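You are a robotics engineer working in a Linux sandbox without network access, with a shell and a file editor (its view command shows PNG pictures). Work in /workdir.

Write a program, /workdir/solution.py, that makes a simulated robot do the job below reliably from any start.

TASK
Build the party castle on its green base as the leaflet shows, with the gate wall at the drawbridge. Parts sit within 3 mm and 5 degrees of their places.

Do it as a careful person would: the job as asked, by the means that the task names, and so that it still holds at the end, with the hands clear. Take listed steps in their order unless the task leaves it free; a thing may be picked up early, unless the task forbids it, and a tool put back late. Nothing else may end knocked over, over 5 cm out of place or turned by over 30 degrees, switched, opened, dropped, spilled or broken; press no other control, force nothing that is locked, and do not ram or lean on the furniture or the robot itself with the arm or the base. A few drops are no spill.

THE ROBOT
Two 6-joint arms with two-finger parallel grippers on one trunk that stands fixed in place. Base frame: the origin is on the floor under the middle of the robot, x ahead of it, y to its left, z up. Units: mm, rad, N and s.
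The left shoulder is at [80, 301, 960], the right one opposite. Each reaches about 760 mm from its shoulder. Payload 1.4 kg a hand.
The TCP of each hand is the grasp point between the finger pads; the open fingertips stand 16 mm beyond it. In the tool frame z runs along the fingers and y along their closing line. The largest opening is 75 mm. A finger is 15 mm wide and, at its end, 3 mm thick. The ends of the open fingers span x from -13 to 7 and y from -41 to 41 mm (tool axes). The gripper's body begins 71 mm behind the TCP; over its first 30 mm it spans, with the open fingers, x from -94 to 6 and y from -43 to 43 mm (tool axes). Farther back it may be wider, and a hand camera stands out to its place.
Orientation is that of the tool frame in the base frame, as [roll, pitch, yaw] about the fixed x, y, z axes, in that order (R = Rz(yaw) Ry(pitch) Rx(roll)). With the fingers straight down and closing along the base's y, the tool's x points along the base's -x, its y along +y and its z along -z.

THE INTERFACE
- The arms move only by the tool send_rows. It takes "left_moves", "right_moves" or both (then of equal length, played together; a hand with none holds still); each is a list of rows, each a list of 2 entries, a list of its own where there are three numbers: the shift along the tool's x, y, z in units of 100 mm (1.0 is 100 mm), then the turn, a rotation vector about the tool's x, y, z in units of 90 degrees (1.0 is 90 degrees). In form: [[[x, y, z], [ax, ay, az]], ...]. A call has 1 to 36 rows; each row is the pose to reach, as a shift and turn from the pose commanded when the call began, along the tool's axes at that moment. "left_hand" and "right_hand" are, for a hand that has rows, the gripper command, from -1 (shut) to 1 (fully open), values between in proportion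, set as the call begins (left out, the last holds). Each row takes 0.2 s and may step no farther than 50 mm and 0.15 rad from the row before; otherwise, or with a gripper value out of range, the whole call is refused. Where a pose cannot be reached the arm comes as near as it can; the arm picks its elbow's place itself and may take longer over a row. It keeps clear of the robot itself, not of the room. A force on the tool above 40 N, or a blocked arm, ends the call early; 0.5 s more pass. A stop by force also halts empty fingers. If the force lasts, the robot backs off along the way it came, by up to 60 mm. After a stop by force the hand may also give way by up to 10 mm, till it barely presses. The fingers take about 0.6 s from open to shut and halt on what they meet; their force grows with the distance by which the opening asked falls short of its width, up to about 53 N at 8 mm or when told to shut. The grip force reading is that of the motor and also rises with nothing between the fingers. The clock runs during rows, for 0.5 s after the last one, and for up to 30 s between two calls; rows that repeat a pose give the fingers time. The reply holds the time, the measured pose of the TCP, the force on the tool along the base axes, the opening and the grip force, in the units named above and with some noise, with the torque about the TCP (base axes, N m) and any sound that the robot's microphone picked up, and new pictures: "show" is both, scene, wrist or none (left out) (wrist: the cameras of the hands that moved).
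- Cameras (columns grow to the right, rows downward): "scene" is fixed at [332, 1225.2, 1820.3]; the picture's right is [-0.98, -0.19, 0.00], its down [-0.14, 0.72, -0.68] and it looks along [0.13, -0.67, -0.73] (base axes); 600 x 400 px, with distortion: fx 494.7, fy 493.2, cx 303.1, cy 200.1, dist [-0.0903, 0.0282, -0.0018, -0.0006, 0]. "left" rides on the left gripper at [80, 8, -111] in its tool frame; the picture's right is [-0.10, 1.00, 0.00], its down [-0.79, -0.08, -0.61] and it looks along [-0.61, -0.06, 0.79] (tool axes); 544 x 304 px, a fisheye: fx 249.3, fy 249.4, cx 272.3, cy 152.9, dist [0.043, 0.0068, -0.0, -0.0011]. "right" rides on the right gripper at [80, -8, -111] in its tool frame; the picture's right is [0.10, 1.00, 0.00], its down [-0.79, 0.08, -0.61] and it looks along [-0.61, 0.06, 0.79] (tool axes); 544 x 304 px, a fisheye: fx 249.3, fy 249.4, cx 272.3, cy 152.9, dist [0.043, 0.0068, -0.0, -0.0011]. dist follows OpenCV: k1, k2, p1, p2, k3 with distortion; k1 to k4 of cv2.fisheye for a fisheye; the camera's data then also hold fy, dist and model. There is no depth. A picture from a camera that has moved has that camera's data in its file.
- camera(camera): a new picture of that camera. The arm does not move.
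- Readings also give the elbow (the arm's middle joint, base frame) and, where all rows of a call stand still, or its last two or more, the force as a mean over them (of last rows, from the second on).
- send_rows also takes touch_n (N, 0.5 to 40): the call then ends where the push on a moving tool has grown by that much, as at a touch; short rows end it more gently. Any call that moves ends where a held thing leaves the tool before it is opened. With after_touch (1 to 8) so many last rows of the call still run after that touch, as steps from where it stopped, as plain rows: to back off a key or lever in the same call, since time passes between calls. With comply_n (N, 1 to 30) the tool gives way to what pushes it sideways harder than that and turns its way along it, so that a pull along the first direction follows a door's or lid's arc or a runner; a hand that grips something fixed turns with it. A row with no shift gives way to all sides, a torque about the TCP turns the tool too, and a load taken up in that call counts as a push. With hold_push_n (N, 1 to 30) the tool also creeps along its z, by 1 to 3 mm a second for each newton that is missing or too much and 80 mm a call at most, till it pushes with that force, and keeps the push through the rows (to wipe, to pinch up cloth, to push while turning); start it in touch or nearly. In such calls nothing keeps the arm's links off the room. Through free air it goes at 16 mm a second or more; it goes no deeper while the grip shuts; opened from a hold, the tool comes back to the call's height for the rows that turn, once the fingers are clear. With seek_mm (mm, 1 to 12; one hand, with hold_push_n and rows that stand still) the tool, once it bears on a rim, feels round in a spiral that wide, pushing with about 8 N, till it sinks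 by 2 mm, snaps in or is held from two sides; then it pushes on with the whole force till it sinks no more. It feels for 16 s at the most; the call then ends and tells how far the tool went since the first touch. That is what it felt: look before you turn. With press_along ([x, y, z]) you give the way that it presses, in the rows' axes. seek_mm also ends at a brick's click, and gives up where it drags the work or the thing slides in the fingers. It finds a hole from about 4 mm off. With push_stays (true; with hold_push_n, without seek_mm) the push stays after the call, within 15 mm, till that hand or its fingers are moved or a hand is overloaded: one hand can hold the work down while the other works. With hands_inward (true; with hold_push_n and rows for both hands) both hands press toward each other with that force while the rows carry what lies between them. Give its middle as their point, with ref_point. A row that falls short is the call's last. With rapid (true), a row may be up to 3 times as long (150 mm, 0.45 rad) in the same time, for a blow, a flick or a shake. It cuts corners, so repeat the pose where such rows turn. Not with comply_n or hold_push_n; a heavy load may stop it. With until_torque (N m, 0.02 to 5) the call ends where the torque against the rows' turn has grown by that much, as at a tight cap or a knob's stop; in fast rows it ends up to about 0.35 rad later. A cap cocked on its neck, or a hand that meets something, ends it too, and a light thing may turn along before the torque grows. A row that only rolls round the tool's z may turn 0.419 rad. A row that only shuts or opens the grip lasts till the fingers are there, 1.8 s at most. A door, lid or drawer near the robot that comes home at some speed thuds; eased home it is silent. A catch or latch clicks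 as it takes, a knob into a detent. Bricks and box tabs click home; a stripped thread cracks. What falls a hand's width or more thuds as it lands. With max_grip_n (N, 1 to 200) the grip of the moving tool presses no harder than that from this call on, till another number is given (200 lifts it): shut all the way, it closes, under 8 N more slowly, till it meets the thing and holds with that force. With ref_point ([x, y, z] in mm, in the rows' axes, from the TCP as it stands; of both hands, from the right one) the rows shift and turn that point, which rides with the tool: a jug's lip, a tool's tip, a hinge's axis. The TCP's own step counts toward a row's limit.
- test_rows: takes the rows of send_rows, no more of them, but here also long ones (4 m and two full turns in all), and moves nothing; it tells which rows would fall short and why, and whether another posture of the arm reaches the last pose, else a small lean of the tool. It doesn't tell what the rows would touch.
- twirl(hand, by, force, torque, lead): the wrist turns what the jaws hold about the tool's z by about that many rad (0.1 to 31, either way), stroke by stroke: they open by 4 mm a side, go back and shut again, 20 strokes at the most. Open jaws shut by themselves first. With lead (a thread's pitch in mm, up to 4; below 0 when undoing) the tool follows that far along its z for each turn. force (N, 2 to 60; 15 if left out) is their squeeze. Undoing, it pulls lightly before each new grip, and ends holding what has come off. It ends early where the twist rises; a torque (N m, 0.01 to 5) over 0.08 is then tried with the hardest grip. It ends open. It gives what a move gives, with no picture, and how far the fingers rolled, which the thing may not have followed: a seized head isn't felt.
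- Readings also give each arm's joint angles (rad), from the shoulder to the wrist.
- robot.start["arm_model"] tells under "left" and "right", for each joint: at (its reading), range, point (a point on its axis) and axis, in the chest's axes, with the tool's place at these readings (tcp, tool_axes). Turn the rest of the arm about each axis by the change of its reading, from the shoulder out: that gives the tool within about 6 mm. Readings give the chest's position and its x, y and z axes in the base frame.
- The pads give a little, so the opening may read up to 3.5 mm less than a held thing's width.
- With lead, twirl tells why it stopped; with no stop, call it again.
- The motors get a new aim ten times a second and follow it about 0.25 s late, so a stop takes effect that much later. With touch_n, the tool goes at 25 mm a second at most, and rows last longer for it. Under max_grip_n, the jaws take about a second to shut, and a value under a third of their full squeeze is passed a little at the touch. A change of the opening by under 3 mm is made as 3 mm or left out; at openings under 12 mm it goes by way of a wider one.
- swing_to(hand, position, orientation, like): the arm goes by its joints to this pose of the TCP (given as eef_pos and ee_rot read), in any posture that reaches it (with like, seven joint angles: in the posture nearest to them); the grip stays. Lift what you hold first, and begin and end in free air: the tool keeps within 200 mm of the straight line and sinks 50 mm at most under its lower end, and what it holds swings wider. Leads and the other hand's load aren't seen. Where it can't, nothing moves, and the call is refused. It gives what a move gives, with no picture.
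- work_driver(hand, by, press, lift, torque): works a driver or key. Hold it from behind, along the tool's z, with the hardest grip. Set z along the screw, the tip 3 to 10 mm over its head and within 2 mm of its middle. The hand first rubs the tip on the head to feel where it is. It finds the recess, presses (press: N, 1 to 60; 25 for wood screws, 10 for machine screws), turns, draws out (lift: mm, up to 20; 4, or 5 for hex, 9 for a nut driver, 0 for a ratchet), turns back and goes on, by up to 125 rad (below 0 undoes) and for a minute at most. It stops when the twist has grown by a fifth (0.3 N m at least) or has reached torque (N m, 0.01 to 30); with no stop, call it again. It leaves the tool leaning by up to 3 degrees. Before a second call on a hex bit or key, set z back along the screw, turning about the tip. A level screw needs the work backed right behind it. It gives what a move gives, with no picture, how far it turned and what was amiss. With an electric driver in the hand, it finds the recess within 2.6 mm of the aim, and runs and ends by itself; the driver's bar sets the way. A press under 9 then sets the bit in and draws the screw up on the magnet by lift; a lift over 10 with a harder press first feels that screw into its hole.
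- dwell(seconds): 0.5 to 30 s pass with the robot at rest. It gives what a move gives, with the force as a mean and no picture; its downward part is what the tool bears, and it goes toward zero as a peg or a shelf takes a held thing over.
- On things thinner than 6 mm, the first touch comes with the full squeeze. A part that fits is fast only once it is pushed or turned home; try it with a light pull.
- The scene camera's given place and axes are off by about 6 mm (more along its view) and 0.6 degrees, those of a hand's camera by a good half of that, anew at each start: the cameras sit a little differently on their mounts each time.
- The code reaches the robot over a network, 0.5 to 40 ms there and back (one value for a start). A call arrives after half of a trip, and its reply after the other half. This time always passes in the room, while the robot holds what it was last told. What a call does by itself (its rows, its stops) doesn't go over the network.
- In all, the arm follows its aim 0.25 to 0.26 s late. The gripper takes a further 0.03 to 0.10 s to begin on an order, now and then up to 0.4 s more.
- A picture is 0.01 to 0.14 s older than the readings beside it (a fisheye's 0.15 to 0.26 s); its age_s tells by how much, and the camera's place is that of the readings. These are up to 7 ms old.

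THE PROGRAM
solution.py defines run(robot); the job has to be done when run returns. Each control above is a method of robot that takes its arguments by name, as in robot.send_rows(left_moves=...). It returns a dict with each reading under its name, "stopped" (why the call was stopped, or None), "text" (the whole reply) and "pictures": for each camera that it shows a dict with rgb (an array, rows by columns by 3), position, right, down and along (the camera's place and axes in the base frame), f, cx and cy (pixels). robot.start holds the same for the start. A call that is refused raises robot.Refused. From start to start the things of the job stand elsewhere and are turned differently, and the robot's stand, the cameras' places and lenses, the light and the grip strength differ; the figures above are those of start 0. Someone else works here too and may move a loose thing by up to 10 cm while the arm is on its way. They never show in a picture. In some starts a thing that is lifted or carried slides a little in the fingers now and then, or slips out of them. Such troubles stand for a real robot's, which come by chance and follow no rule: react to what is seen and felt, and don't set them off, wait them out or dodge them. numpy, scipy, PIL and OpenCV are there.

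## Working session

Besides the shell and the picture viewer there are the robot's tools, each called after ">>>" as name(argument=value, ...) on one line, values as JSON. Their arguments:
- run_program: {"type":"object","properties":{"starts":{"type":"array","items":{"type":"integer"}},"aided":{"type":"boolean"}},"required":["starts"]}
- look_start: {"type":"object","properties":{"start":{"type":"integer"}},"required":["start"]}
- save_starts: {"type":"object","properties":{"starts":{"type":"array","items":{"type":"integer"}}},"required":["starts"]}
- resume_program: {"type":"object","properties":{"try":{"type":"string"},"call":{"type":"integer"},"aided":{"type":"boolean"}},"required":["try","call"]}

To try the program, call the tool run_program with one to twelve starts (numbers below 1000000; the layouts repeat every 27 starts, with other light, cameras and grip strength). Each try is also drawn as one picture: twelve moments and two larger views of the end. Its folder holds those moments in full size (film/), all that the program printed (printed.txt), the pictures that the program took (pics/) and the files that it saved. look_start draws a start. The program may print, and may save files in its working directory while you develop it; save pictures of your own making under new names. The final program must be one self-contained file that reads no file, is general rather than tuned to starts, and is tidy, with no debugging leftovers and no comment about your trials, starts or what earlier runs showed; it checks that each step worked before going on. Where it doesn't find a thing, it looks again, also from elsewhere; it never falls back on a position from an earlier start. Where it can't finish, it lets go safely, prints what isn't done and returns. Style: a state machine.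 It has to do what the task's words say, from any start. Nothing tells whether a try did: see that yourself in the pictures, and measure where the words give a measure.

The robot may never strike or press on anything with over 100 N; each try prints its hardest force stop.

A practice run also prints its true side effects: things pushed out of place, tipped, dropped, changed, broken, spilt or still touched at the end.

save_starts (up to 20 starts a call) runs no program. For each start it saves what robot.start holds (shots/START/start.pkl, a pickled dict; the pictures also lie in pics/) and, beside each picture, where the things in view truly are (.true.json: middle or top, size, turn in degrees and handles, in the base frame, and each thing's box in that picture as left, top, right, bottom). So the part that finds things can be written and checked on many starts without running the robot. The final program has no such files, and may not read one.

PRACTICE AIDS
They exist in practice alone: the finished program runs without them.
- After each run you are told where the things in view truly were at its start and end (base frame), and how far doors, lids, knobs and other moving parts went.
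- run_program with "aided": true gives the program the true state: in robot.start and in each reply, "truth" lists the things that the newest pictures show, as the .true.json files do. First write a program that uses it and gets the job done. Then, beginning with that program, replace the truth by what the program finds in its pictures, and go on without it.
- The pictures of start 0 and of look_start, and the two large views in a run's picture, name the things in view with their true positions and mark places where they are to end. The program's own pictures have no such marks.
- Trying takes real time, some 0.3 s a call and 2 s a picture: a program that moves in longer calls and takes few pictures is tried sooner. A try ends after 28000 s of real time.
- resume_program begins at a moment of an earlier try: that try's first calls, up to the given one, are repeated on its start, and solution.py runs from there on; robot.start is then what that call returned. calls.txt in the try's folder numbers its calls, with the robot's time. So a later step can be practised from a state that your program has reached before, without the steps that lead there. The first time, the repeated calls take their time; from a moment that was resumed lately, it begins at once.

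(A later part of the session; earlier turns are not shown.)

View /workdir/viz/a.png

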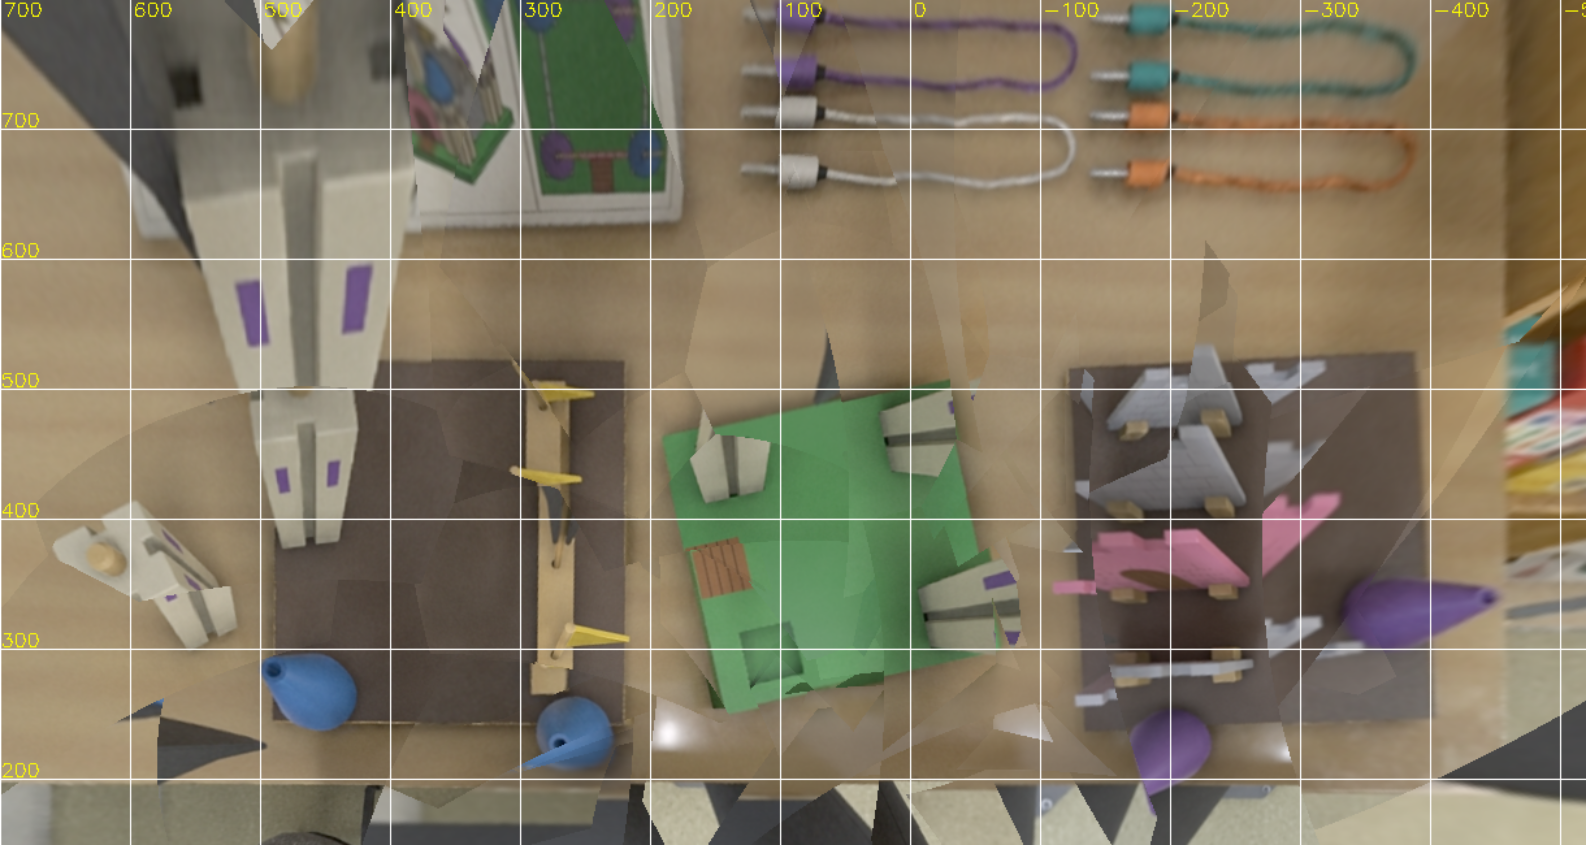

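```bash
cd /workdir && wc -l src/* dev/*.py && cat src/a_geometry.py src/b_shapes.py
```

```text
   101 src/a_geometry.py
   215 src/b_shapes.py
   208 src/c_vision.py
   108 src/d_arm.py
    77 src/e_calibration.py
   101 src/f_driver.py
    26 dev/base_lib.py
    19 dev/c1.py
    12 dev/crop.py
    26 dev/f1.py
    12 dev/f2.py
    13 dev/f3.py
    51 dev/f4.py
    14 dev/g1.py
    20 dev/k1.py
     9 dev/k2.py
    64 dev/kin.py
   164 dev/lab.py
    75 dev/lib.py
    19 dev/m.py
    22 dev/m_cal.py
    19 dev/m_probe.py
    11 dev/p1.py
    11 dev/p2.py
    18 dev/p3.py
    35 dev/p4.py
    18 dev/p5.py
    14 dev/p6.py
    12 dev/p7.py
    19 dev/plot.py
    18 dev/rec.py
    14 dev/show.py
    10 dev/t1.py
    11 dev/t2.py
     3 dev/t3.py
    20 dev/t4.py
    28 dev/t5.py
    14 dev/t6.py
    12 dev/t7.py
    32 dev/t8.py
    43 dev/t9.py
     8 dev/tile.py
     5 dev/txt.py
    43 dev/v1.py
    82 dev/v2.py
    34 dev/v3.py
    20 dev/v4.py
    16 dev/z1.py
  1926 total
"""Builds the party castle with two arms and their hand cameras.

Poses are 4 x 4 matrices in the base frame (mm, rad).
"""
import collections
import functools
import itertools
import math

import cv2
import numpy as np
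from scipy.spatial import ConvexHull
from scipy.spatial.transform import Rotation

# ---------------------------------------------------------------- geometry

DEG = math.pi / 180
X, Y, Z = np.eye(3)


def rotation(vector):
    return cv2.Rodrigues(np.asarray(vector, float))[0]


def rotvec(matrix):
    sine = 0.5 * np.array([matrix[2, 1] - matrix[1, 2], matrix[0, 2] - matrix[2, 0], matrix[1, 0] - matrix[0, 1]])
    size, cosine = math.sqrt(sine @ sine), 0.5 * (matrix[0, 0] + matrix[1, 1] + matrix[2, 2] - 1)
    if size < 1e-4:
        return sine if cosine > 0 else Rotation.from_matrix(matrix).as_rotvec()
    return sine * math.atan2(size, cosine) / size


def frame(position=(0, 0, 0), axes=None):
    pose = np.eye(4)
    pose[:3, 3] = position
    if axes is not None:
        pose[:3, :3] = axes
    return pose


def turn(axis, angle):
    return frame(axes=rotation(axis * angle))


def standing(x, y, z, yaw=0.0):
    return frame((x, y, z), rotation(Z * yaw))


def inverse(pose):
    return frame(-pose[:3, 3] @ pose[:3, :3], pose[:3, :3].T)


def apply(pose, points):
    return np.asarray(points, float) @ pose[:3, :3].T + pose[:3, 3]


def nudge(pose, step):
    """Shifts a pose and turns it about its own origin, both along the outer axes."""
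    return frame(pose[:3, 3] + step[:3], rotation(step[3:]) @ pose[:3, :3])


def difference(pose, other):
    """The step that nudges `other` into `pose`."""
    return np.concatenate([pose[:3, 3] - other[:3, 3], rotvec(pose[:3, :3] @ other[:3, :3].T)])


def shifted(pose, shift):
    return frame(shift) @ pose


def norm(vectors):
    return np.sqrt((np.asarray(vectors) ** 2).sum(-1))


def unit(vectors):
    return vectors / (norm(vectors)[..., None] + 1e-12)


def cross(a, b):
    return a[..., [1, 2, 0]] * b[..., [2, 0, 1]] - a[..., [2, 0, 1]] * b[..., [1, 2, 0]]


def wrap(angle, period=2 * math.pi):
    return (angle + period / 2) % period - period / 2


def yaw_of(pose):
    return math.atan2(pose[1, 0], pose[0, 0])


def lean_of(pose):
    return math.acos(min(1.0, max(-1.0, pose[2, 2])))


def along(start, end, spacing, trim=0.0):
    """Evenly spaced points on a segment."""
    length = norm(end - start)
    trim = min(trim, length / 2)
    count = max(1, round((length - 2 * trim) / spacing))
    shares = (trim + (np.arange(count) + 0.5) * (length - 2 * trim) / count) / length
    return start + shares[:, None] * (end - start)


# ---------------------------------------------------------------- shapes

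# Colours as log(red / green) and log(blue / green), how far they may be washed out or deepened
# (as shares of that), how far they may stray sideways, and the range of their brightness.
PAINTS = {
    "green": (-0.66, -0.74, 0.45, 2.5, 0.30, 10, 300),
    "brown": (0.52, -0.42, 0.65, 2.0, 0.20, 10, 300),
    "purple": (0.42, 0.76, 0.45, 2.0, 0.22, 10, 300),
    "blue": (-0.60, 0.52, 0.50, 2.5, 0.25, 10, 300),
    "pink": (0.55, 0.28, 0.50, 2.0, 0.17, 30, 300),
    "yellow": (0.15, -1.05, 0.62, 2.0, 0.20, 45, 300),
    "wood": (0.17, -0.40, 0.62, 1.6, 0.11, 45, 300),
    "cream": (0.05, -0.15, 0.15, 1.75, 0.10, 65, 300),
    "grey": (-0.03, 0.07, -0.4, 3.5, 0.10, 65, 300),
    "black": (0.01, -0.01, -12.0, 12.0, 0.15, -10, 95),
}
PAINT_NAMES = list(PAINTS)
PAINT_TABLE = np.array(list(PAINTS.values()), np.float32)
OUTLINE, DARKER = -1, -2  # what lies beyond an edge, where that is not a paint


class Solid:
    """A convex piece of a thing."""

    def __init__(self, corners, paint=None, bevel=0.0):
        self.corners = np.asarray(corners, float)
        self.paint, self.bevel = paint, bevel
        self.hull = ConvexHull(self.corners)
        self.planes = np.unique(self.hull.equations.round(5), axis=0)

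    def edges(self):
        """Yields the ends of each edge and the normals of its two faces."""
        hull = self.hull
        for i, neighbours in enumerate(hull.neighbors):
            for k, j in enumerate(neighbours):
                first, second = hull.equations[i, :3], hull.equations[j, :3]
                if j > i and first @ second < 0.9999:
                    yield *self.corners[np.delete(hull.simplices[i], k)], first, second

    def skin(self, spacing):
        """Points all over the surface, with their normals."""
        points, normals = [], []
        for simplex, plane in zip(self.hull.simplices, self.hull.equations):
            a, b, c = self.corners[simplex]
            n = math.ceil(max(norm(a - b), norm(b - c), norm(c - a)) / spacing * 1.5)
            shares = np.array([(i, j, n - i - j) for i in range(n + 1) for j in range(n + 1 - i)]) / n
            points.append(shares @ [a, b, c])
            normals.append(np.tile(plane[:3], (len(shares), 1)))
        points, normals = np.vstack(points), np.vstack(normals)
        kept = np.unique(np.round(points / spacing), axis=0, return_index=True)[1]
        return points[kept], normals[kept]


def box(xs, ys, zs, paint=None, bevel=0.0):
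    return Solid(list(itertools.product(xs, ys, zs)), paint, bevel)


def circle(radius, z, count):
    return [(radius * math.cos(a), radius * math.sin(a), z) for a in np.arange(count) * 2 * math.pi / count]


def turned(profile, count, paint=None):
    return Solid([corner for radius, z in profile for corner in circle(radius, z, count)], paint)


class Mark:
    """Lines on a face, running anticlockwise round a patch of paint, or with that paint on their left."""

    def __init__(self, corners, normal, inside, beyond, closed=True):
        corners = np.asarray(corners, float)
        self.lines = list(zip(corners, np.roll(corners, -1, 0)))[:None if closed else -1]
        self.normal, self.inside, self.beyond = np.asarray(normal, float), inside, beyond


class Shape:
    """A rigid thing: solids that hide and obstruct, and the edges by which it is found in pictures."""

    def __init__(self, solids, marks=(), spacing=2.5, hull=None):
        """The outline is that of the painted solids, or that of `hull` if one is given."""
        self.solids = solids
        self.corners = np.vstack([solid.corners for solid in solids])
        self.centre = (self.corners.min(0) + self.corners.max(0)) / 2
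        self.radius = norm(self.corners - self.centre).max()
        self.planes = np.vstack([solid.planes for solid in solids]).astype(np.float32)
        self.starts = np.cumsum([0] + [len(solid.planes) for solid in solids[:-1]])
        rows = []
        for solid in [hull] if hull else solids:
            if solid.paint:
                rows += [self.edge_rows(a, b, first, second, solid.bevel, solid.paint, OUTLINE, spacing)
                         for a, b, first, second in solid.edges()]
        for mark in marks:
            rows += [self.edge_rows(a, b, mark.normal, mark.normal, 0, mark.inside, mark.beyond, spacing)
                     for a, b in mark.lines]
        self.edges = np.vstack(rows) if rows else np.zeros((0, 15))

    @staticmethod
    def edge_rows(start, end, first, second, bevel, inside, beyond, spacing):
        points = along(start, end, spacing, 1.0)
        paints = [PAINT_NAMES.index(paint) if paint in PAINTS else paint for paint in (inside, beyond)]
        common = np.concatenate([unit(end - start), first, second, [bevel], paints])
        return np.hstack([points, np.tile(common, (len(points), 1))])

    def distance(self, points):
        """How far points lie outside (a little short near corners); negative inside."""
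        heights = self.planes[:, :3] @ np.asarray(points, np.float32).T + self.planes[:, 3:]
        return np.maximum.reduceat(heights, self.starts).min(0)

    def hides(self, eye, points, grow=0.0):
        """Whether the shape, grown by so much, lies between the eye and each point."""
        rays = points - eye
        share = np.clip((rays @ (self.centre - eye)) / (rays * rays).sum(1), 0, 1)
        near = norm(eye + share[:, None] * rays - self.centre) < self.radius + 2 * abs(grow)
        hidden = np.zeros(len(points), bool)
        if near.any():
            height = (self.planes[:, :3] @ eye + self.planes[:, 3] - grow).astype(np.float32)[:, None]
            slope = self.planes[:, :3] @ rays[near].astype(np.float32).T
            crossing = -height / np.where(abs(slope) < 1e-6, 1e-6, slope)
            enter = np.maximum.reduceat(np.where(slope <= -1e-6, crossing, 0), self.starts)
            leave = np.minimum.reduceat(np.where(slope <= -1e-6, 1, crossing), self.starts)
            hidden[near] = (np.maximum(enter, 0) < np.minimum(leave, 1)).any(0)
        return hidden

    def visible_edges(self, eye):
        """Edge points that the eye sees: places, directions, outward directions and the paints on both sides."""
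        rays = unit(self.edges[:, :3] - eye)
        first, second = (self.edges[:, 6:9] * rays).sum(1), (self.edges[:, 9:12] * rays).sum(1)
        outline = self.edges[:, 14] == OUTLINE
        kept = np.where(outline, first * second < 0, first < -0.2) & (abs((self.edges[:, 3:6] * rays).sum(1)) < 0.96)
        rows, rays, outline = self.edges[kept], rays[kept], outline[kept]
        normals = rows[:, 6:9] + rows[:, 9:12]
        outward = unit(cross(rays, rows[:, 3:6]))
        outward[outline] *= np.sign((outward * normals).sum(1))[outline, None]
        points = rows[:, :3] + rows[:, 12:13] * (outward - normals)
        beside = rows[:, :3] + 1.0 * outward + 400 * rays
        kept = ~self.hides(eye, np.where(outline[:, None], beside, points - 1.5 * rays))
        return points[kept], rows[kept, 3:6], outward[kept], rows[kept, 13:15].astype(int)


def rectangle(xs, ys, z=0.0):
    return [(xs[0], ys[0], z), (xs[1], ys[0], z), (xs[1], ys[1], z), (xs[0], ys[1], z)]


# The castle as the leaflet shows it, in the frame of the base's top; the drawbridge points along -y.
SOCKETS = [(-70, -65), (70, -65), (70, 75), (-70, 75)]
SOCKET_HALF, SOCKET_DEPTH, BASE_HEIGHT = 22.7, 8.0, 18.0
TOWER_HALF, TOWER_HEIGHT, PEG_HEIGHT = 22.0, 100.0, 10.0
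GROOVE_HALF, GROOVE_DEPTH = 4.0, 6.0
WINDOW_MIDDLE, WINDOW_HALF, WINDOW_HEIGHTS = 13.0, 3.0, (66.0, 84.0)
WALL_HALF, WALL_THICK, WALL_HEIGHT, GATE_HEIGHT = 53.0, 6.0, 62.0, 78.0
MERLON, MERLON_HEIGHT = 106 / 7, 8.0
ROOF_RADIUS, ROOF_SKIRT, ROOF_HEIGHT, ROOF_TOP, ROOF_HOLE = 27.0, 13.0, 54.0, 6.75, 3.8
POLE_RADIUS, FLAG_HEIGHT, PENNANT_LENGTH, PENNANT_HEIGHT = 2.5, 62.0, 34.5, 22.0


def base_shape():
    marks = [Mark(rectangle((x - SOCKET_HALF, x + SOCKET_HALF), (y - SOCKET_HALF, y + SOCKET_HALF))[::-1],
                  Z, "green", DARKER) for x, y in SOCKETS]
    marks.append(Mark(np.roll(rectangle((-18, 18), (-108.5, -69)), -1, 0), Z, "brown", "green", closed=False))
    xs, ys, heights = (-105, 105), (-110, 110), (-BASE_HEIGHT, 0)
    (left, front), (right, back) = SOCKETS[0], SOCKETS[2]

    def strips(low, first, second, high):
        return [(low, first - SOCKET_HALF), (first + SOCKET_HALF, second - SOCKET_HALF), (second + SOCKET_HALF, high)]

    solids = [box(xs, ys, (-BASE_HEIGHT, -SOCKET_DEPTH))]
    solids += [box(strip, ys, heights) for strip in strips(xs[0], left, right, xs[1])]
    solids += [box(xs, strip, heights) for strip in strips(ys[0], front, back, ys[1])]
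    return Shape(solids, marks, spacing=3.5, hull=box(xs, ys, heights, "green", 0.5))


def tower_shape():
    core, heights = TOWER_HALF - GROOVE_DEPTH, (0, TOWER_HEIGHT)
    top = TOWER_HEIGHT + PEG_HEIGHT
    solids = [box((-core, core), (-core, core), heights),
              turned([(6, TOWER_HEIGHT), (6, top - 1.5), (4.5, top)], 16)]
    marks = []
    for x, y in itertools.product((-1, 1), repeat=2):
        solids.append(box((x * GROOVE_HALF, x * TOWER_HALF), (y * GROOVE_HALF, y * TOWER_HALF), heights, "cream", 0.5))
    for quarter in range(4):
        face = turn(Z, quarter * math.pi / 2) @ frame((0, -TOWER_HALF, 0)) @ turn(X, math.pi / 2)
        for side in (-1, 1):
            window = rectangle((side * WINDOW_MIDDLE - WINDOW_HALF, side * WINDOW_MIDDLE + WINDOW_HALF), WINDOW_HEIGHTS)
            marks.append(Mark(apply(face, window), face[:3, 2], "purple", "cream"))
            rim = [(side * GROOVE_HALF, TOWER_HEIGHT - 2, 0), (side * GROOVE_HALF, 2, 0)][::side]
            marks.append(Mark(apply(face, rim), face[:3, 2], "cream", DARKER, closed=False))
    return Shape(solids, marks)


def wall_shape(height, paint):
    faces, top = (-WALL_THICK / 2, WALL_THICK / 2), height - MERLON_HEIGHT
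    solids = [box((-WALL_HALF, WALL_HALF), faces, (0, top), paint, 0.4)]
    for left in np.linspace(-WALL_HALF, WALL_HALF - MERLON, 4):
        solids.append(box((left, left + MERLON), faces, (top - 2, height), paint, 0.4))
    return Shape(solids)


def roof_shape(paint):
    cone = turned([(ROOF_RADIUS, 0), (ROOF_RADIUS, ROOF_SKIRT), (ROOF_TOP, ROOF_HEIGHT)], 40, paint)
    return Shape([cone], [Mark(circle(ROOF_HOLE, ROOF_HEIGHT, 12)[::-1], Z, paint, DARKER)])


def flag_shape():
    outline = [(POLE_RADIUS, FLAG_HEIGHT - PENNANT_HEIGHT), (PENNANT_LENGTH, FLAG_HEIGHT - PENNANT_HEIGHT / 2),
               (POLE_RADIUS, FLAG_HEIGHT)]
    pennant = Solid([(x, y, z) for x, z in outline for y in (-1.5, 1.5)], "yellow")
    return Shape([turned([(POLE_RADIUS, 0), (POLE_RADIUS, FLAG_HEIGHT)], 16, "wood"), pennant], spacing=1.5)


SHAPES = {
    "base": base_shape(), "tower": tower_shape(), "flag": flag_shape(),
    "wall": wall_shape(WALL_HEIGHT, "grey"), "gate": wall_shape(GATE_HEIGHT, "pink"),
    "blue roof": roof_shape("blue"), "purple roof": roof_shape("purple"),
}
```

```bash
cd /workdir && cat src/c_vision.py src/d_arm.py
```

```text
# ---------------------------------------------------------------- pictures and fitting


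def ramp(values, level, width):
    return np.clip((values - level) / width + 0.5, 0, 1)


def likeness(colours, paint):
    """How much colours look like a paint (a row of PAINT_TABLE, or one for each), from 0 to 1."""
    red, blue, least, most, stray, darkest, brightest = np.moveaxis(paint, -1, 0)
    logs = np.log(np.maximum(colours, 0) + 4)
    a, b = logs[..., 0] - logs[..., 1], logs[..., 2] - logs[..., 1]
    size = np.hypot(red, blue)
    depth, aside = (a * red + b * blue) / size, abs(a * blue - b * red) / size
    light = (colours[..., 0] + colours[..., 1] + colours[..., 2]) / 3
    soft = 0.04 + 0.2 * size
    return (ramp(depth, least * size, soft) * ramp(-depth, -most * size, soft) * ramp(-aside, -stray, 0.7 * stray)
            * ramp(light, darkest, 20) * ramp(-light, -brightest, 30))


class Body:
    """A shape, or a camera, at a pose."""

    def __init__(self, pose, shape=None):
        self.pose, self.shape = pose, shape

    def hides(self, eye, points, grow=0.0):
        back = inverse(self.pose)
        return self.shape.hides(apply(back, eye), apply(back, points), grow)


def camera_pose(picture):
    left, _, right = np.linalg.svd(np.array([picture["right"], picture["down"], picture["along"]], float).T)
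    return frame(picture["position"], left @ right)


class View(Body):
    """A hand camera's picture, balanced on the gripper's grey."""

    def __init__(self, picture, pose):
        super().__init__(pose)
        rgb = np.asarray(picture["rgb"], np.float32)
        self.size = np.array(rgb.shape[1::-1])
        self.focal = np.array([picture["f"], picture["fy"]])
        self.middle = np.array([picture["cx"], picture["cy"]])
        self.lens = np.asarray(picture["dist"], float)
        grey = rgb[-22:-4, 215:330].mean((0, 1)) + 4
        self.image = cv2.GaussianBlur(rgb * (grey.mean() / grey), (0, 0), 0.6)
        self.screens = []  # bodies that hide things in this picture alone, such as the hands

    def stretch(self, angle):
        square = angle * angle
        return 1 + square * (self.lens[0] + square * (self.lens[1] + square * (self.lens[2] + square * self.lens[3])))

    def project(self, points):
        local = (np.asarray(points, float) - self.pose[:3, 3]) @ self.pose[:3, :3]
        radius = np.hypot(local[..., 0], local[..., 1]) + 1e-9
        angle = np.minimum(np.arctan2(radius, local[..., 2]), 1.6)
        return local[..., :2] * (angle * self.stretch(angle) / radius)[..., None] * self.focal + self.middle

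    def local_rays(self, pixels):
        flat = (np.asarray(pixels, float) - self.middle) / self.focal
        radius = angle = norm(flat) + 1e-12
        for _ in range(5):
            angle = radius / self.stretch(angle)
        return np.concatenate([flat * (np.sin(angle) / radius)[..., None], np.cos(angle)[..., None]], -1)

    def rays(self, pixels):
        return self.local_rays(pixels) @ self.pose[:3, :3].T

    def on_level(self, pixels, height):
        rays = self.rays(pixels)
        return self.pose[:3, 3] + rays * ((height - self.pose[2, 3]) / np.minimum(rays[..., 2], -1e-3))[..., None]

    def contains(self, pixels, border=3):
        inside = ((pixels > border) & (pixels < self.size - 1 - border)).all(-1)
        return inside & (norm(pixels - self.middle) < 1.08 * self.focal[0])

    def colours(self, pixels):
        pixels = np.asarray(pixels, np.float32)
        return cv2.remap(self.image, pixels[..., 0], pixels[..., 1], cv2.INTER_CUBIC, borderMode=cv2.BORDER_REPLICATE)

    def unhidden(self, points, others, grow=2.0):
        """Which points are in the picture with none of the other bodies in front."""
        seen = self.contains(self.project(points))
        eye = self.pose[:3, 3]
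        short = points - unit(points - eye) * 2 * grow
        for body in itertools.chain(self.screens, others):
            if seen.any():
                seen[seen] = ~body.hides(eye, short[seen], grow)
        return seen


class Sighting:
    """The edges of one body in one picture: where they should be, and where they are found."""

    def __init__(self, view, body, others=()):
        self.view, self.body = view, body
        eye = apply(inverse(body.pose), view.pose[:3, 3])
        edges = body.shape.visible_edges(eye)
        seen = view.unhidden(apply(body.pose, edges[0]), [other for other in others if other is not body])
        self.points, self.directions, self.outward, self.paints = (values[seen] for values in edges)
        self.found = np.zeros(len(self.points), bool)
        self.normals = np.zeros((len(self.points), 3))

    def search(self, reach):
        """Looks across each edge, up to `reach` pixels to either side, for the step in colour that belongs to it."""
        if not len(self.points):
            return
        view, pose = self.view, self.body.pose
        pixels, ahead, outside = view.project(apply(pose, [self.points, self.points + 0.1 * self.directions,
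                                                           self.points + 0.1 * self.outward]))
        tangent = unit(ahead - pixels)
        across = tangent[:, ::-1] * [1, -1]
        across *= np.sign(((outside - pixels) * across).sum(1))[:, None]
        steps = np.arange(-reach - 2.5, reach + 2.6, 0.5)
        lines = pixels[:, None] + steps[:, None] * across[:, None]
        colours = (view.colours(lines + 0.6 * tangent[:, None]) + view.colours(lines - 0.6 * tangent[:, None])) / 2
        slope = norm(colours[:, 2:] - colours[:, :-2])[:, 3:-3]
        inner, outer, steps = colours[:, :-8], colours[:, 8:], steps[4:-4]
        inside, beyond = self.paints[:, :1], self.paints[:, 1:]
        fitting = np.where(beyond == OUTLINE, 1 - 0.7 * likeness(outer, PAINT_TABLE[inside]),
                           np.where(beyond == DARKER, ramp(inner[..., 1] / (outer[..., 1] + 1), 1.1, 0.12),
                                    0.3 + 0.7 * likeness(outer, PAINT_TABLE[beyond])))
        merit = likeness(inner, PAINT_TABLE[inside]) * fitting * np.minimum(slope / 12, 1)
        peaks = (slope[:, 1:-1] >= slope[:, 2:]) & (slope[:, 1:-1] > slope[:, :-2]) & (merit[:, 1:-1] > 0.2)
        merit = merit[:, 1:-1] * peaks * np.exp(-(steps[1:-1] / (reach + 1)) ** 2)
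        rows, best = np.arange(len(merit)), merit.argmax(1) + 1
        before, peak, after = (slope[rows, best + k] for k in (-1, 0, 1))
        offset = steps[best] + 0.25 * (before - after) / np.minimum(before - 2 * peak + after, -1e-6)
        edge = pixels + across * np.clip(offset, -reach - 1, reach + 1)[:, None]
        self.found = (merit[rows, best - 1] > 0) & view.contains(edge)
        rays = view.local_rays(edge)
        normals = unit(cross(rays, view.local_rays(edge + tangent)))
        self.normals = normals * np.sign((normals * (view.local_rays(edge + across) - rays)).sum(1))[:, None]

    def misses(self):
        """The misses in pixels at the edges found, and how they change with steps of the body and of the camera."""
        points = apply(self.body.pose, self.points[self.found])
        rays = points - self.view.pose[:3, 3]
        normals = self.normals[self.found] @ self.view.pose[:3, :3].T * (self.view.focal[0] / norm(rays))[:, None]
        return ((normals * rays).sum(1), np.hstack([normals, cross(points - self.body.pose[:3, 3], normals)]),
                -np.hstack([normals, cross(rays, normals)]))

    def agreeing(self, limit=1.0):
        return int((abs(self.misses()[0]) < limit).sum())


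def spread(shift, angle):
    """The weight matrix for standard errors in mm and in degrees, each one number or three."""
    return np.diag(np.concatenate([np.broadcast_to(shift, 3), np.broadcast_to(angle, 3) * DEG]) ** -2.0)


class Belief:
    """What is known of a body's pose beforehand, by itself or relative to another body."""

    def __init__(self, body, weight, pose=None, anchor=None):
        self.body, self.weight, self.anchor = body, weight, anchor
        self.pose = body.pose if pose is None else pose

    def miss(self):
        """The miss, and how it changes with a step of each body that it ties."""
        if self.anchor is None:
            return difference(self.body.pose, self.pose), [(self.body, np.eye(6))]
        lever = -np.eye(6)
        lever[:3, 3:] = cross(np.eye(3), self.body.pose[:3, 3] - self.anchor.pose[:3, 3])
        return difference(self.body.pose, self.anchor.pose @ self.pose), [(self.body, np.eye(6)), (self.anchor, lever)]


def adjust(sightings, beliefs, scale):
    """Moves the bodies that have beliefs so that the edges found fit best; returns each one's covariance."""
    bodies = list(dict.fromkeys(belief.body for belief in beliefs))
    slots = {body: slice(6 * i, 6 * i + 6) for i, body in enumerate(bodies)}
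    for _ in range(3):
        normal, gradient = np.zeros((6 * len(bodies),) * 2), np.zeros(6 * len(bodies))
        terms = []
        for belief in beliefs:
            miss, slopes = belief.miss()
            terms.append((miss, [(body, slope, belief.weight @ slope) for body, slope in slopes]))
        for sighting in sightings:
            miss, by_body, by_view = sighting.misses()
            weight = (1 / (1 + (miss / scale) ** 2) / (1.5 * scale) ** 2)[:, None]
            terms.append((miss, [(sighting.body, by_body, weight * by_body), (sighting.view, by_view, weight * by_view)]))
        for miss, slopes in terms:
            slopes = [entry for entry in slopes if entry[0] in slots]
            for body, _, weighted in slopes:
                gradient[slots[body]] += weighted.T @ miss
                for other, slope, _ in slopes:
                    normal[slots[body], slots[other]] += weighted.T @ slope
        covariance = np.linalg.inv(normal)
        step = -covariance @ gradient
        for body, slot in slots.items():
            body.pose = nudge(body.pose, step[slot])
    return {body: covariance[slot, slot] for body, slot in slots.items()}


def fit(views, bodies, beliefs, others=(), reaches=(8, 4, 2, 1.5)):
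    """Fits bodies (and cameras) to pictures, from coarse to fine; returns the sightings and the covariances."""
    everything = list(dict.fromkeys([*bodies, *others]))
    for stage, reach in enumerate(reaches):
        if stage == 0 or reaches[stage - 1] > 3:
            sightings = [Sighting(view, body, everything) for view in views for body in bodies]
        for sighting in sightings:
            sighting.search(reach)
        covariances = adjust(sightings, beliefs, max(0.35, reach / 4))
    return sightings, covariances


# ---------------------------------------------------------------- the arms' build

SIDES = {"left": 1, "right": -1}
SHOULDER_OUT, UPPER_ARM, FOREARM, ELBOW_BEND, WRIST_DROP = 20.0, 264.0, math.hypot(245, 60), math.atan2(60, 245), 74.0
WRIST_TO_TCP = np.array([44.0, 0.0, 166.3])
LOWEST = np.array([-2.583, -1.536, 0.035, -1.536, 0.035, -2.059])
HIGHEST = np.array([3.019, 2.059, 3.054, 1.536, 3.107, 2.059])
DOWN = np.diag([-1.0, 1.0, -1.0])
FULL_OPENING = 75.0


def turns(axis, angles):
    """Rotation matrices about a base axis (0, 1 or 2), one for each angle."""
    i, j = (axis + 1) % 3, (axis + 2) % 3
    matrices = np.zeros(np.shape(angles) + (3, 3))
    matrices[..., axis, axis] = 1
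    matrices[..., i, i] = matrices[..., j, j] = np.cos(angles)
    matrices[..., j, i] = np.sin(angles)
    matrices[..., i, j] = -np.sin(angles)
    return matrices


def tool_axes(heading, tilt):
    """Fingers leaning out from straight down by `tilt`, toward `heading`."""
    return turns(2, heading) @ turns(1, -np.asarray(tilt)) @ DOWN


def hub(sign):
    return np.array([60.0, 300.0 * sign, 960.0])


def links(sign, joints):
    """The tool's pose and the places of shoulder, elbow, wrist pitch and wrist roll, for one or many postures."""
    q = np.moveaxis(np.asarray(joints, float), -1, 0)
    swing = turns(2, -sign * q[0])
    pitched = swing @ turns(1, q[1] + q[2] + q[3] - math.pi)
    shoulder = hub(sign) + SHOULDER_OUT * swing[..., 0]
    elbow = shoulder + UPPER_ARM * (swing @ turns(1, q[1]))[..., 2]
    pitch = elbow + FOREARM * (swing @ turns(1, q[1] + q[2] - ELBOW_BEND))[..., 2]
    roll = pitch - WRIST_DROP * pitched[..., 2]
    tool = np.zeros(q.shape[1:] + (4, 4))
    tool[..., :3, :3] = pitched @ turns(0, sign * (q[4] - math.pi / 2)) @ turns(2, sign * q[5]) @ DOWN
    tool[..., :3, 3] = roll + tool[..., :3, :3] @ WRIST_TO_TCP
    tool[..., 3, 3] = 1
    return tool, np.stack([shoulder, elbow, pitch, roll], -2)


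def forward(sign, joints):
    return links(sign, joints)[0]


def backward(sign, tool):
    """The joint angles for one or many tool poses; NaN where the arm is too short."""
    axes = tool[..., :3, :3]
    roll = tool[..., :3, 3] - axes @ WRIST_TO_TCP - hub(sign)
    swing = np.arctan2(roll[..., 1], roll[..., 0])
    local = turns(2, -swing) @ axes @ DOWN
    pitch = np.arctan2(local[..., 0, 2], local[..., 2, 2])
    out = np.hypot(roll[..., 0], roll[..., 1]) - SHOULDER_OUT + WRIST_DROP * np.sin(pitch)
    up = roll[..., 2] + WRIST_DROP * np.cos(pitch)
    cosine = (out * out + up * up - UPPER_ARM ** 2 - FOREARM ** 2) / (2 * UPPER_ARM * FOREARM)
    bend = np.where(abs(cosine) < 1, np.arccos(np.clip(cosine, -1, 1)), np.nan)
    shoulder = np.arctan2(out, up) - np.arctan2(FOREARM * np.sin(bend), UPPER_ARM + FOREARM * np.cos(bend))
    elbow = bend + ELBOW_BEND
    return np.stack([-sign * swing, shoulder, elbow, pitch + math.pi - shoulder - elbow,
                     sign * np.arcsin(np.clip(-local[..., 1, 2], -1, 1)) + math.pi / 2,
                     sign * np.arctan2(local[..., 1, 0], local[..., 1, 1])], -1)


def leeway(joints):
    """How far postures are from joint limits, a straight elbow and a locked wrist, in rad; negative if out of reach."""
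    lowest = LOWEST + [0, 0, ELBOW_BEND + 0.15, 0, 0.2, 0]
    highest = HIGHEST - [0, 0, 0, 0, 0.2, 0]
    return np.nan_to_num(np.minimum(joints - lowest, highest - joints).min(-1), nan=-1.0)


def weight_torques(sign, joints):
    """Roughly the torque that the arm's own weight puts on each joint, in N m."""
    tool, places = links(sign, joints)
    shoulder, elbow, pitch, roll = np.moveaxis(places, -2, 0)
    fingers, level = tool[..., :3, 2], turns(2, -sign * np.asarray(joints)[..., 0])[..., 1]
    masses = [(1.2, (shoulder + elbow) / 2), (0.8, (elbow + pitch) / 2), (0.45, (pitch + roll) / 2),
              (1.1, roll + 58 * fingers)]
    hinges = [(shoulder, level), (elbow, level), (pitch, level), (roll, sign * cross(level, unit(pitch - roll)))]
    torques = [sum(-9.81e-3 * mass * cross(axis, middle - place)[..., 2] for mass, middle in masses[i:])
               for i, (place, axis) in enumerate(hinges)]
    return np.stack([0 * torques[0], *torques, 0 * torques[0]], -1)


def finger_solids(sign, opening):
    """One finger, from sections at its depths: (z, far edge's x, pad's recess, thickness)."""
    sections = [(16, -5.8, -0.2, 2.75), (-11.2, -29.7, 0.93, 7.5), (-30, -46.3, 1.7, 15.25), (-51, -65, 2.5, 23.9),
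                (-72, -94, 2.5, 24.5)]
    rings = [[(x, sign * (opening / 2 + y), z) for x, y in ((6.15, recess), (6.15, thick), (far, recess), (far, recess + 1))]
             for z, far, recess, thick in sections]
    heel = [(x, sign * (opening / 2 + y), z) for x in (6.15, -48) for y in (2.5, 24) for z in (-54, -72)]
    return [Solid(rings[0] + rings[1], "black"), Solid(rings[1] + rings[2], "black"),
            Solid(rings[2] + rings[3]), Solid(rings[3] + rings[4] + heel)]


@functools.lru_cache(maxsize=None)
def hand_shape(opening):
    """The gripper in its tool frame, open by so many (whole) mm."""
    rails = box((-94, 6), (-43, 43), (-101, -73))
    rack = box((-10, 6), (-41, 41), (-76, -62))
    return Shape([*finger_solids(1, opening), *finger_solids(-1, opening), rails, rack], spacing=2.0)
```

```bash
cd /workdir && cat src/e_calibration.py src/f_driver.py
```

```text
# ---------------------------------------------------------------- calibration

TABLE = 730.0
BASE_TOP = TABLE + BASE_HEIGHT
PLAY = np.array([3.2, 0, 0, 0, 0.7, 0.6]) * 1e-3  # backlash of the joints that carry no weight
GIVE = np.array([0, 0.085, 0.06, 0.06, 0.06, 0.06])  # share of a motor's strain that its gear takes up
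SAG = np.array([0, 1.15, 0, 9.0, 11.0, 0]) * 1e-3  # rad for each N m


class Calibration:
    """How an arm's true joint angles differ from its readings, and where its camera sits on the hand."""

    # How large each error is likely to be: joint offsets, sag, the hand's seat on the arm, the arm's on the trunk.
    SPREAD = np.array([0.012, 0.01, 0.01, 0.05, 0.04, 0.04] + [4e-4, 1e-3, 3e-3, 3e-3]
                      + [1.0, 1.2, 1.2, 0.003, 0.008, 0.008] + [12, 5, 3, 0.003, 0.015, 0.002])

    def __init__(self, sign, mount):
        self.sign, self.mount = sign, mount
        self.set(np.zeros(len(self.SPREAD)))

    def set(self, values):
        self.values = values
        self.offsets, self.sag = values[:6], SAG + np.concatenate([[0], values[6:10], [0]])
        self.seat = nudge(np.eye(4), values[10:16])
        self.root = nudge(frame(hub(self.sign)), values[16:]) @ frame(-hub(self.sign))

    def forward(self, joints):
        return self.root @ forward(self.sign, joints) @ self.seat

    def backward(self, tool):
        return backward(self.sign, inverse(self.root) @ tool @ inverse(self.seat))

    def bias(self, joints):
        return self.offsets + self.sag * weight_torques(self.sign, joints)

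    def true_joints(self, read, strain):
        """`strain` is how far each motor's aim lies beyond its reading."""
        return read + self.bias(read) - PLAY * np.tanh(strain / 0.004) - GIVE * strain

    def camera(self, read, strain):
        return self.forward(self.true_joints(read, strain)) @ self.mount


Fix = collections.namedtuple("Fix", "calibration read strain from_base root_weight")


def base_fix(calibration, view, base, covariance):
    """What a picture tells of the camera's place over the base."""
    weight = np.linalg.inv(covariance + np.linalg.inv(spread(0.35, 0.08)))
    return Fix(calibration, view.read, view.strain, inverse(base.pose) @ view.pose, np.linalg.cholesky(weight).T)


def calibrate(calibrations, fixes, base):
    """Finds the arms' errors and the base's place that agree best with all the fixes; returns each fix's miss."""
    size, start = len(Calibration.SPREAD), base.pose
    groups = [[fix for fix in fixes if fix.calibration is calibration] for calibration in calibrations]

    def misses(values):
        base.pose = standing(*start[:2, 3] + 30 * values[:2], BASE_TOP, yaw_of(start) + 0.2 * values[2])
        rows = []
        for calibration, own, scaled in zip(calibrations, groups, values[3:].reshape(-1, size)):
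            calibration.set(scaled * Calibration.SPREAD)
            if own:
                cameras = calibration.camera(np.array([fix.read for fix in own]), np.array([fix.strain for fix in own]))
                rows += [fix.root_weight @ difference(camera, base.pose @ fix.from_base) for fix, camera in zip(own, cameras)]
        return np.concatenate(rows)

    values = np.concatenate([np.zeros(3)] + [calibration.values / Calibration.SPREAD for calibration in calibrations])
    for _ in range(5):
        miss = misses(values)
        slope = np.array([misses(values + step) - miss for step in 1e-3 * np.eye(len(values))]).T * 1e3
        sizes = norm(miss.reshape(-1, 6))
        weighted = slope / np.repeat(1 + (sizes / max(4, 2 * np.median(sizes))) ** 2, 6)[:, None]
        values = values - np.linalg.solve(weighted.T @ slope + np.eye(len(values)), weighted.T @ miss + values)
    return norm(misses(values).reshape(-1, 6))


# ---------------------------------------------------------------- driving an arm

DRAG = np.array([9.5, 26.0, 17.0, 17.0, 17.0, 15.0]) * 1e-3  # how far a moving joint trails its aim
DROOP = np.array([0.0, 3.0, 4.0, 0.0, 0.0, 0.0]) * 1e-3  # how far it hangs beyond its aim in the mean
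ROW_LIMIT, ROW_SHIFT, ROW_TURN = 36, 48.0, 0.14


class Stopped(Exception):
    """A move ended early, at a force or because the held part left the fingers."""


class Arm:
    """One arm with its gripper and camera. Postures are true joint angles unless they are named `read` or `aim`."""

    def __init__(self, robot, side):
        self.robot, self.side, self.sign = robot, side, SIDES[side]
        self.note(robot.start)
        self.aim = self.read
        self.given_mount = inverse(forward(self.sign, self.read)) @ camera_pose(robot.start["pictures"][side])
        self.calibration = Calibration(self.sign, self.given_mount)
        self.way = np.zeros(6)  # which way each joint moved last

    def note(self, reply):
        self.reply = reply
        axes = Rotation.from_euler("xyz", reply[self.side + "_ee_rot"]).as_matrix()
        self.read = backward(self.sign, frame(reply[self.side + "_eef_pos"], axes))
        self.opening = min(max(reply[self.side + "_grip_width"], 0.0), FULL_OPENING)

    @property
    def strain(self):
        return np.clip(self.aim - self.read, -2 * DRAG, 2 * DRAG)

    @property
    def joints(self):
        return self.calibration.true_joints(self.read, self.strain)

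    @property
    def tool(self):
        return self.calibration.forward(self.joints)

    def synchronise(self):
        """Makes the pose that the robot is commanded to known, by commanding the one it stands at."""
        tool = forward(self.sign, self.read)
        self.aim = self.read
        self.note(self.robot.swing_to(hand=self.side, position=tool[:3, 3].tolist(),
                                      orientation=Rotation.from_matrix(tool[:3, :3]).as_euler("xyz").tolist()))

    def send(self, aims, opening=None, **options):
        """Plays motor aims as rows, filling in more where a step is too long."""
        filled, last = [], self.aim
        for aim in aims:
            step = difference(forward(self.sign, aim), forward(self.sign, last))
            count = math.ceil(max(1.0, 1.04 * norm(step[:3]) / ROW_SHIFT, 1.04 * norm(step[3:]) / ROW_TURN))
            filled += [last + (aim - last) * (k + 1) / count for k in range(count)]
            last = aim
        if opening is not None:
            options[self.side + "_hand"] = float(np.clip(2 * opening / FULL_OPENING - 1, -1, 1))
        for first in range(0, len(filled), ROW_LIMIT):
            batch = np.array(filled[first:first + ROW_LIMIT])
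            steps = inverse(forward(self.sign, self.aim)) @ forward(self.sign, batch)
            rows = [[(step[:3, 3] / 100).tolist(), (rotvec(step[:3, :3]) / (math.pi / 2)).tolist()] for step in steps]
            self.note(self.robot.send_rows(**{self.side + "_moves": rows}, **options))
            self.aim = batch[-1]
            if self.reply["stopped"]:
                self.aim = self.read
                raise Stopped(self.reply["stopped"])

    def aim_for(self, joints, way=0.0):
        """The motor aims that bring the joints to these angles when they come moving in this way (-1 to 1 each)."""
        return joints - self.calibration.bias(joints) - DROOP + DRAG * way

    def follow(self, postures, pace=40.0, settle=2, **options):
        """Goes through postures at about `pace` mm a row, easing in and out and leading each joint by its drag."""
        path = np.array([self.joints, *postures])
        fine = np.vstack([np.linspace(a, b, 8, endpoint=False) for a, b in zip(path, path[1:])] + [path[-1]])
        tools = forward(self.sign, fine)
        angles = np.arccos(np.clip(((tools[1:, :3, :3] * tools[:-1, :3, :3]).sum((1, 2)) - 1) / 2, -1, 1))
        lengths = np.concatenate([[0], np.cumsum(np.maximum(norm(np.diff(tools[:, :3, 3], axis=0)), 340 * angles) + 1e-9)])
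        count = math.ceil(lengths[-1] / pace + 1.01)
        speeds = np.minimum(1, 0.4 * np.minimum(np.arange(count) + 1.5, np.arange(count, 0, -1)))
        reached = np.cumsum(speeds) / speeds.sum() * lengths[-1]
        rows = np.stack([np.interp(reached, lengths, angle) for angle in fine.T], -1)
        ways = np.clip(np.diff(rows, axis=0, prepend=path[:1]) / 6e-4, -1, 1)
        self.way = ways[-1]
        aims = list(self.aim_for(rows, ways))
        self.send(aims + aims[-1:] * settle + [self.aim_for(rows[-1], 0.6 * self.way)], **options)

    def grip(self, opening, rows=4, **options):
        self.send([self.aim] * rows, opening, **options)

    def look(self):
        picture = self.robot.camera(camera=self.side)["pictures"][self.side]
        return self.view(picture)

    def view(self, picture):
        self.read = backward(self.sign, camera_pose(picture) @ inverse(self.given_mount))
        view = View(picture, self.calibration.camera(self.read, self.strain))
        view.arm, view.read, view.strain, view.opening = self, self.read, self.strain, self.opening
        return view
```

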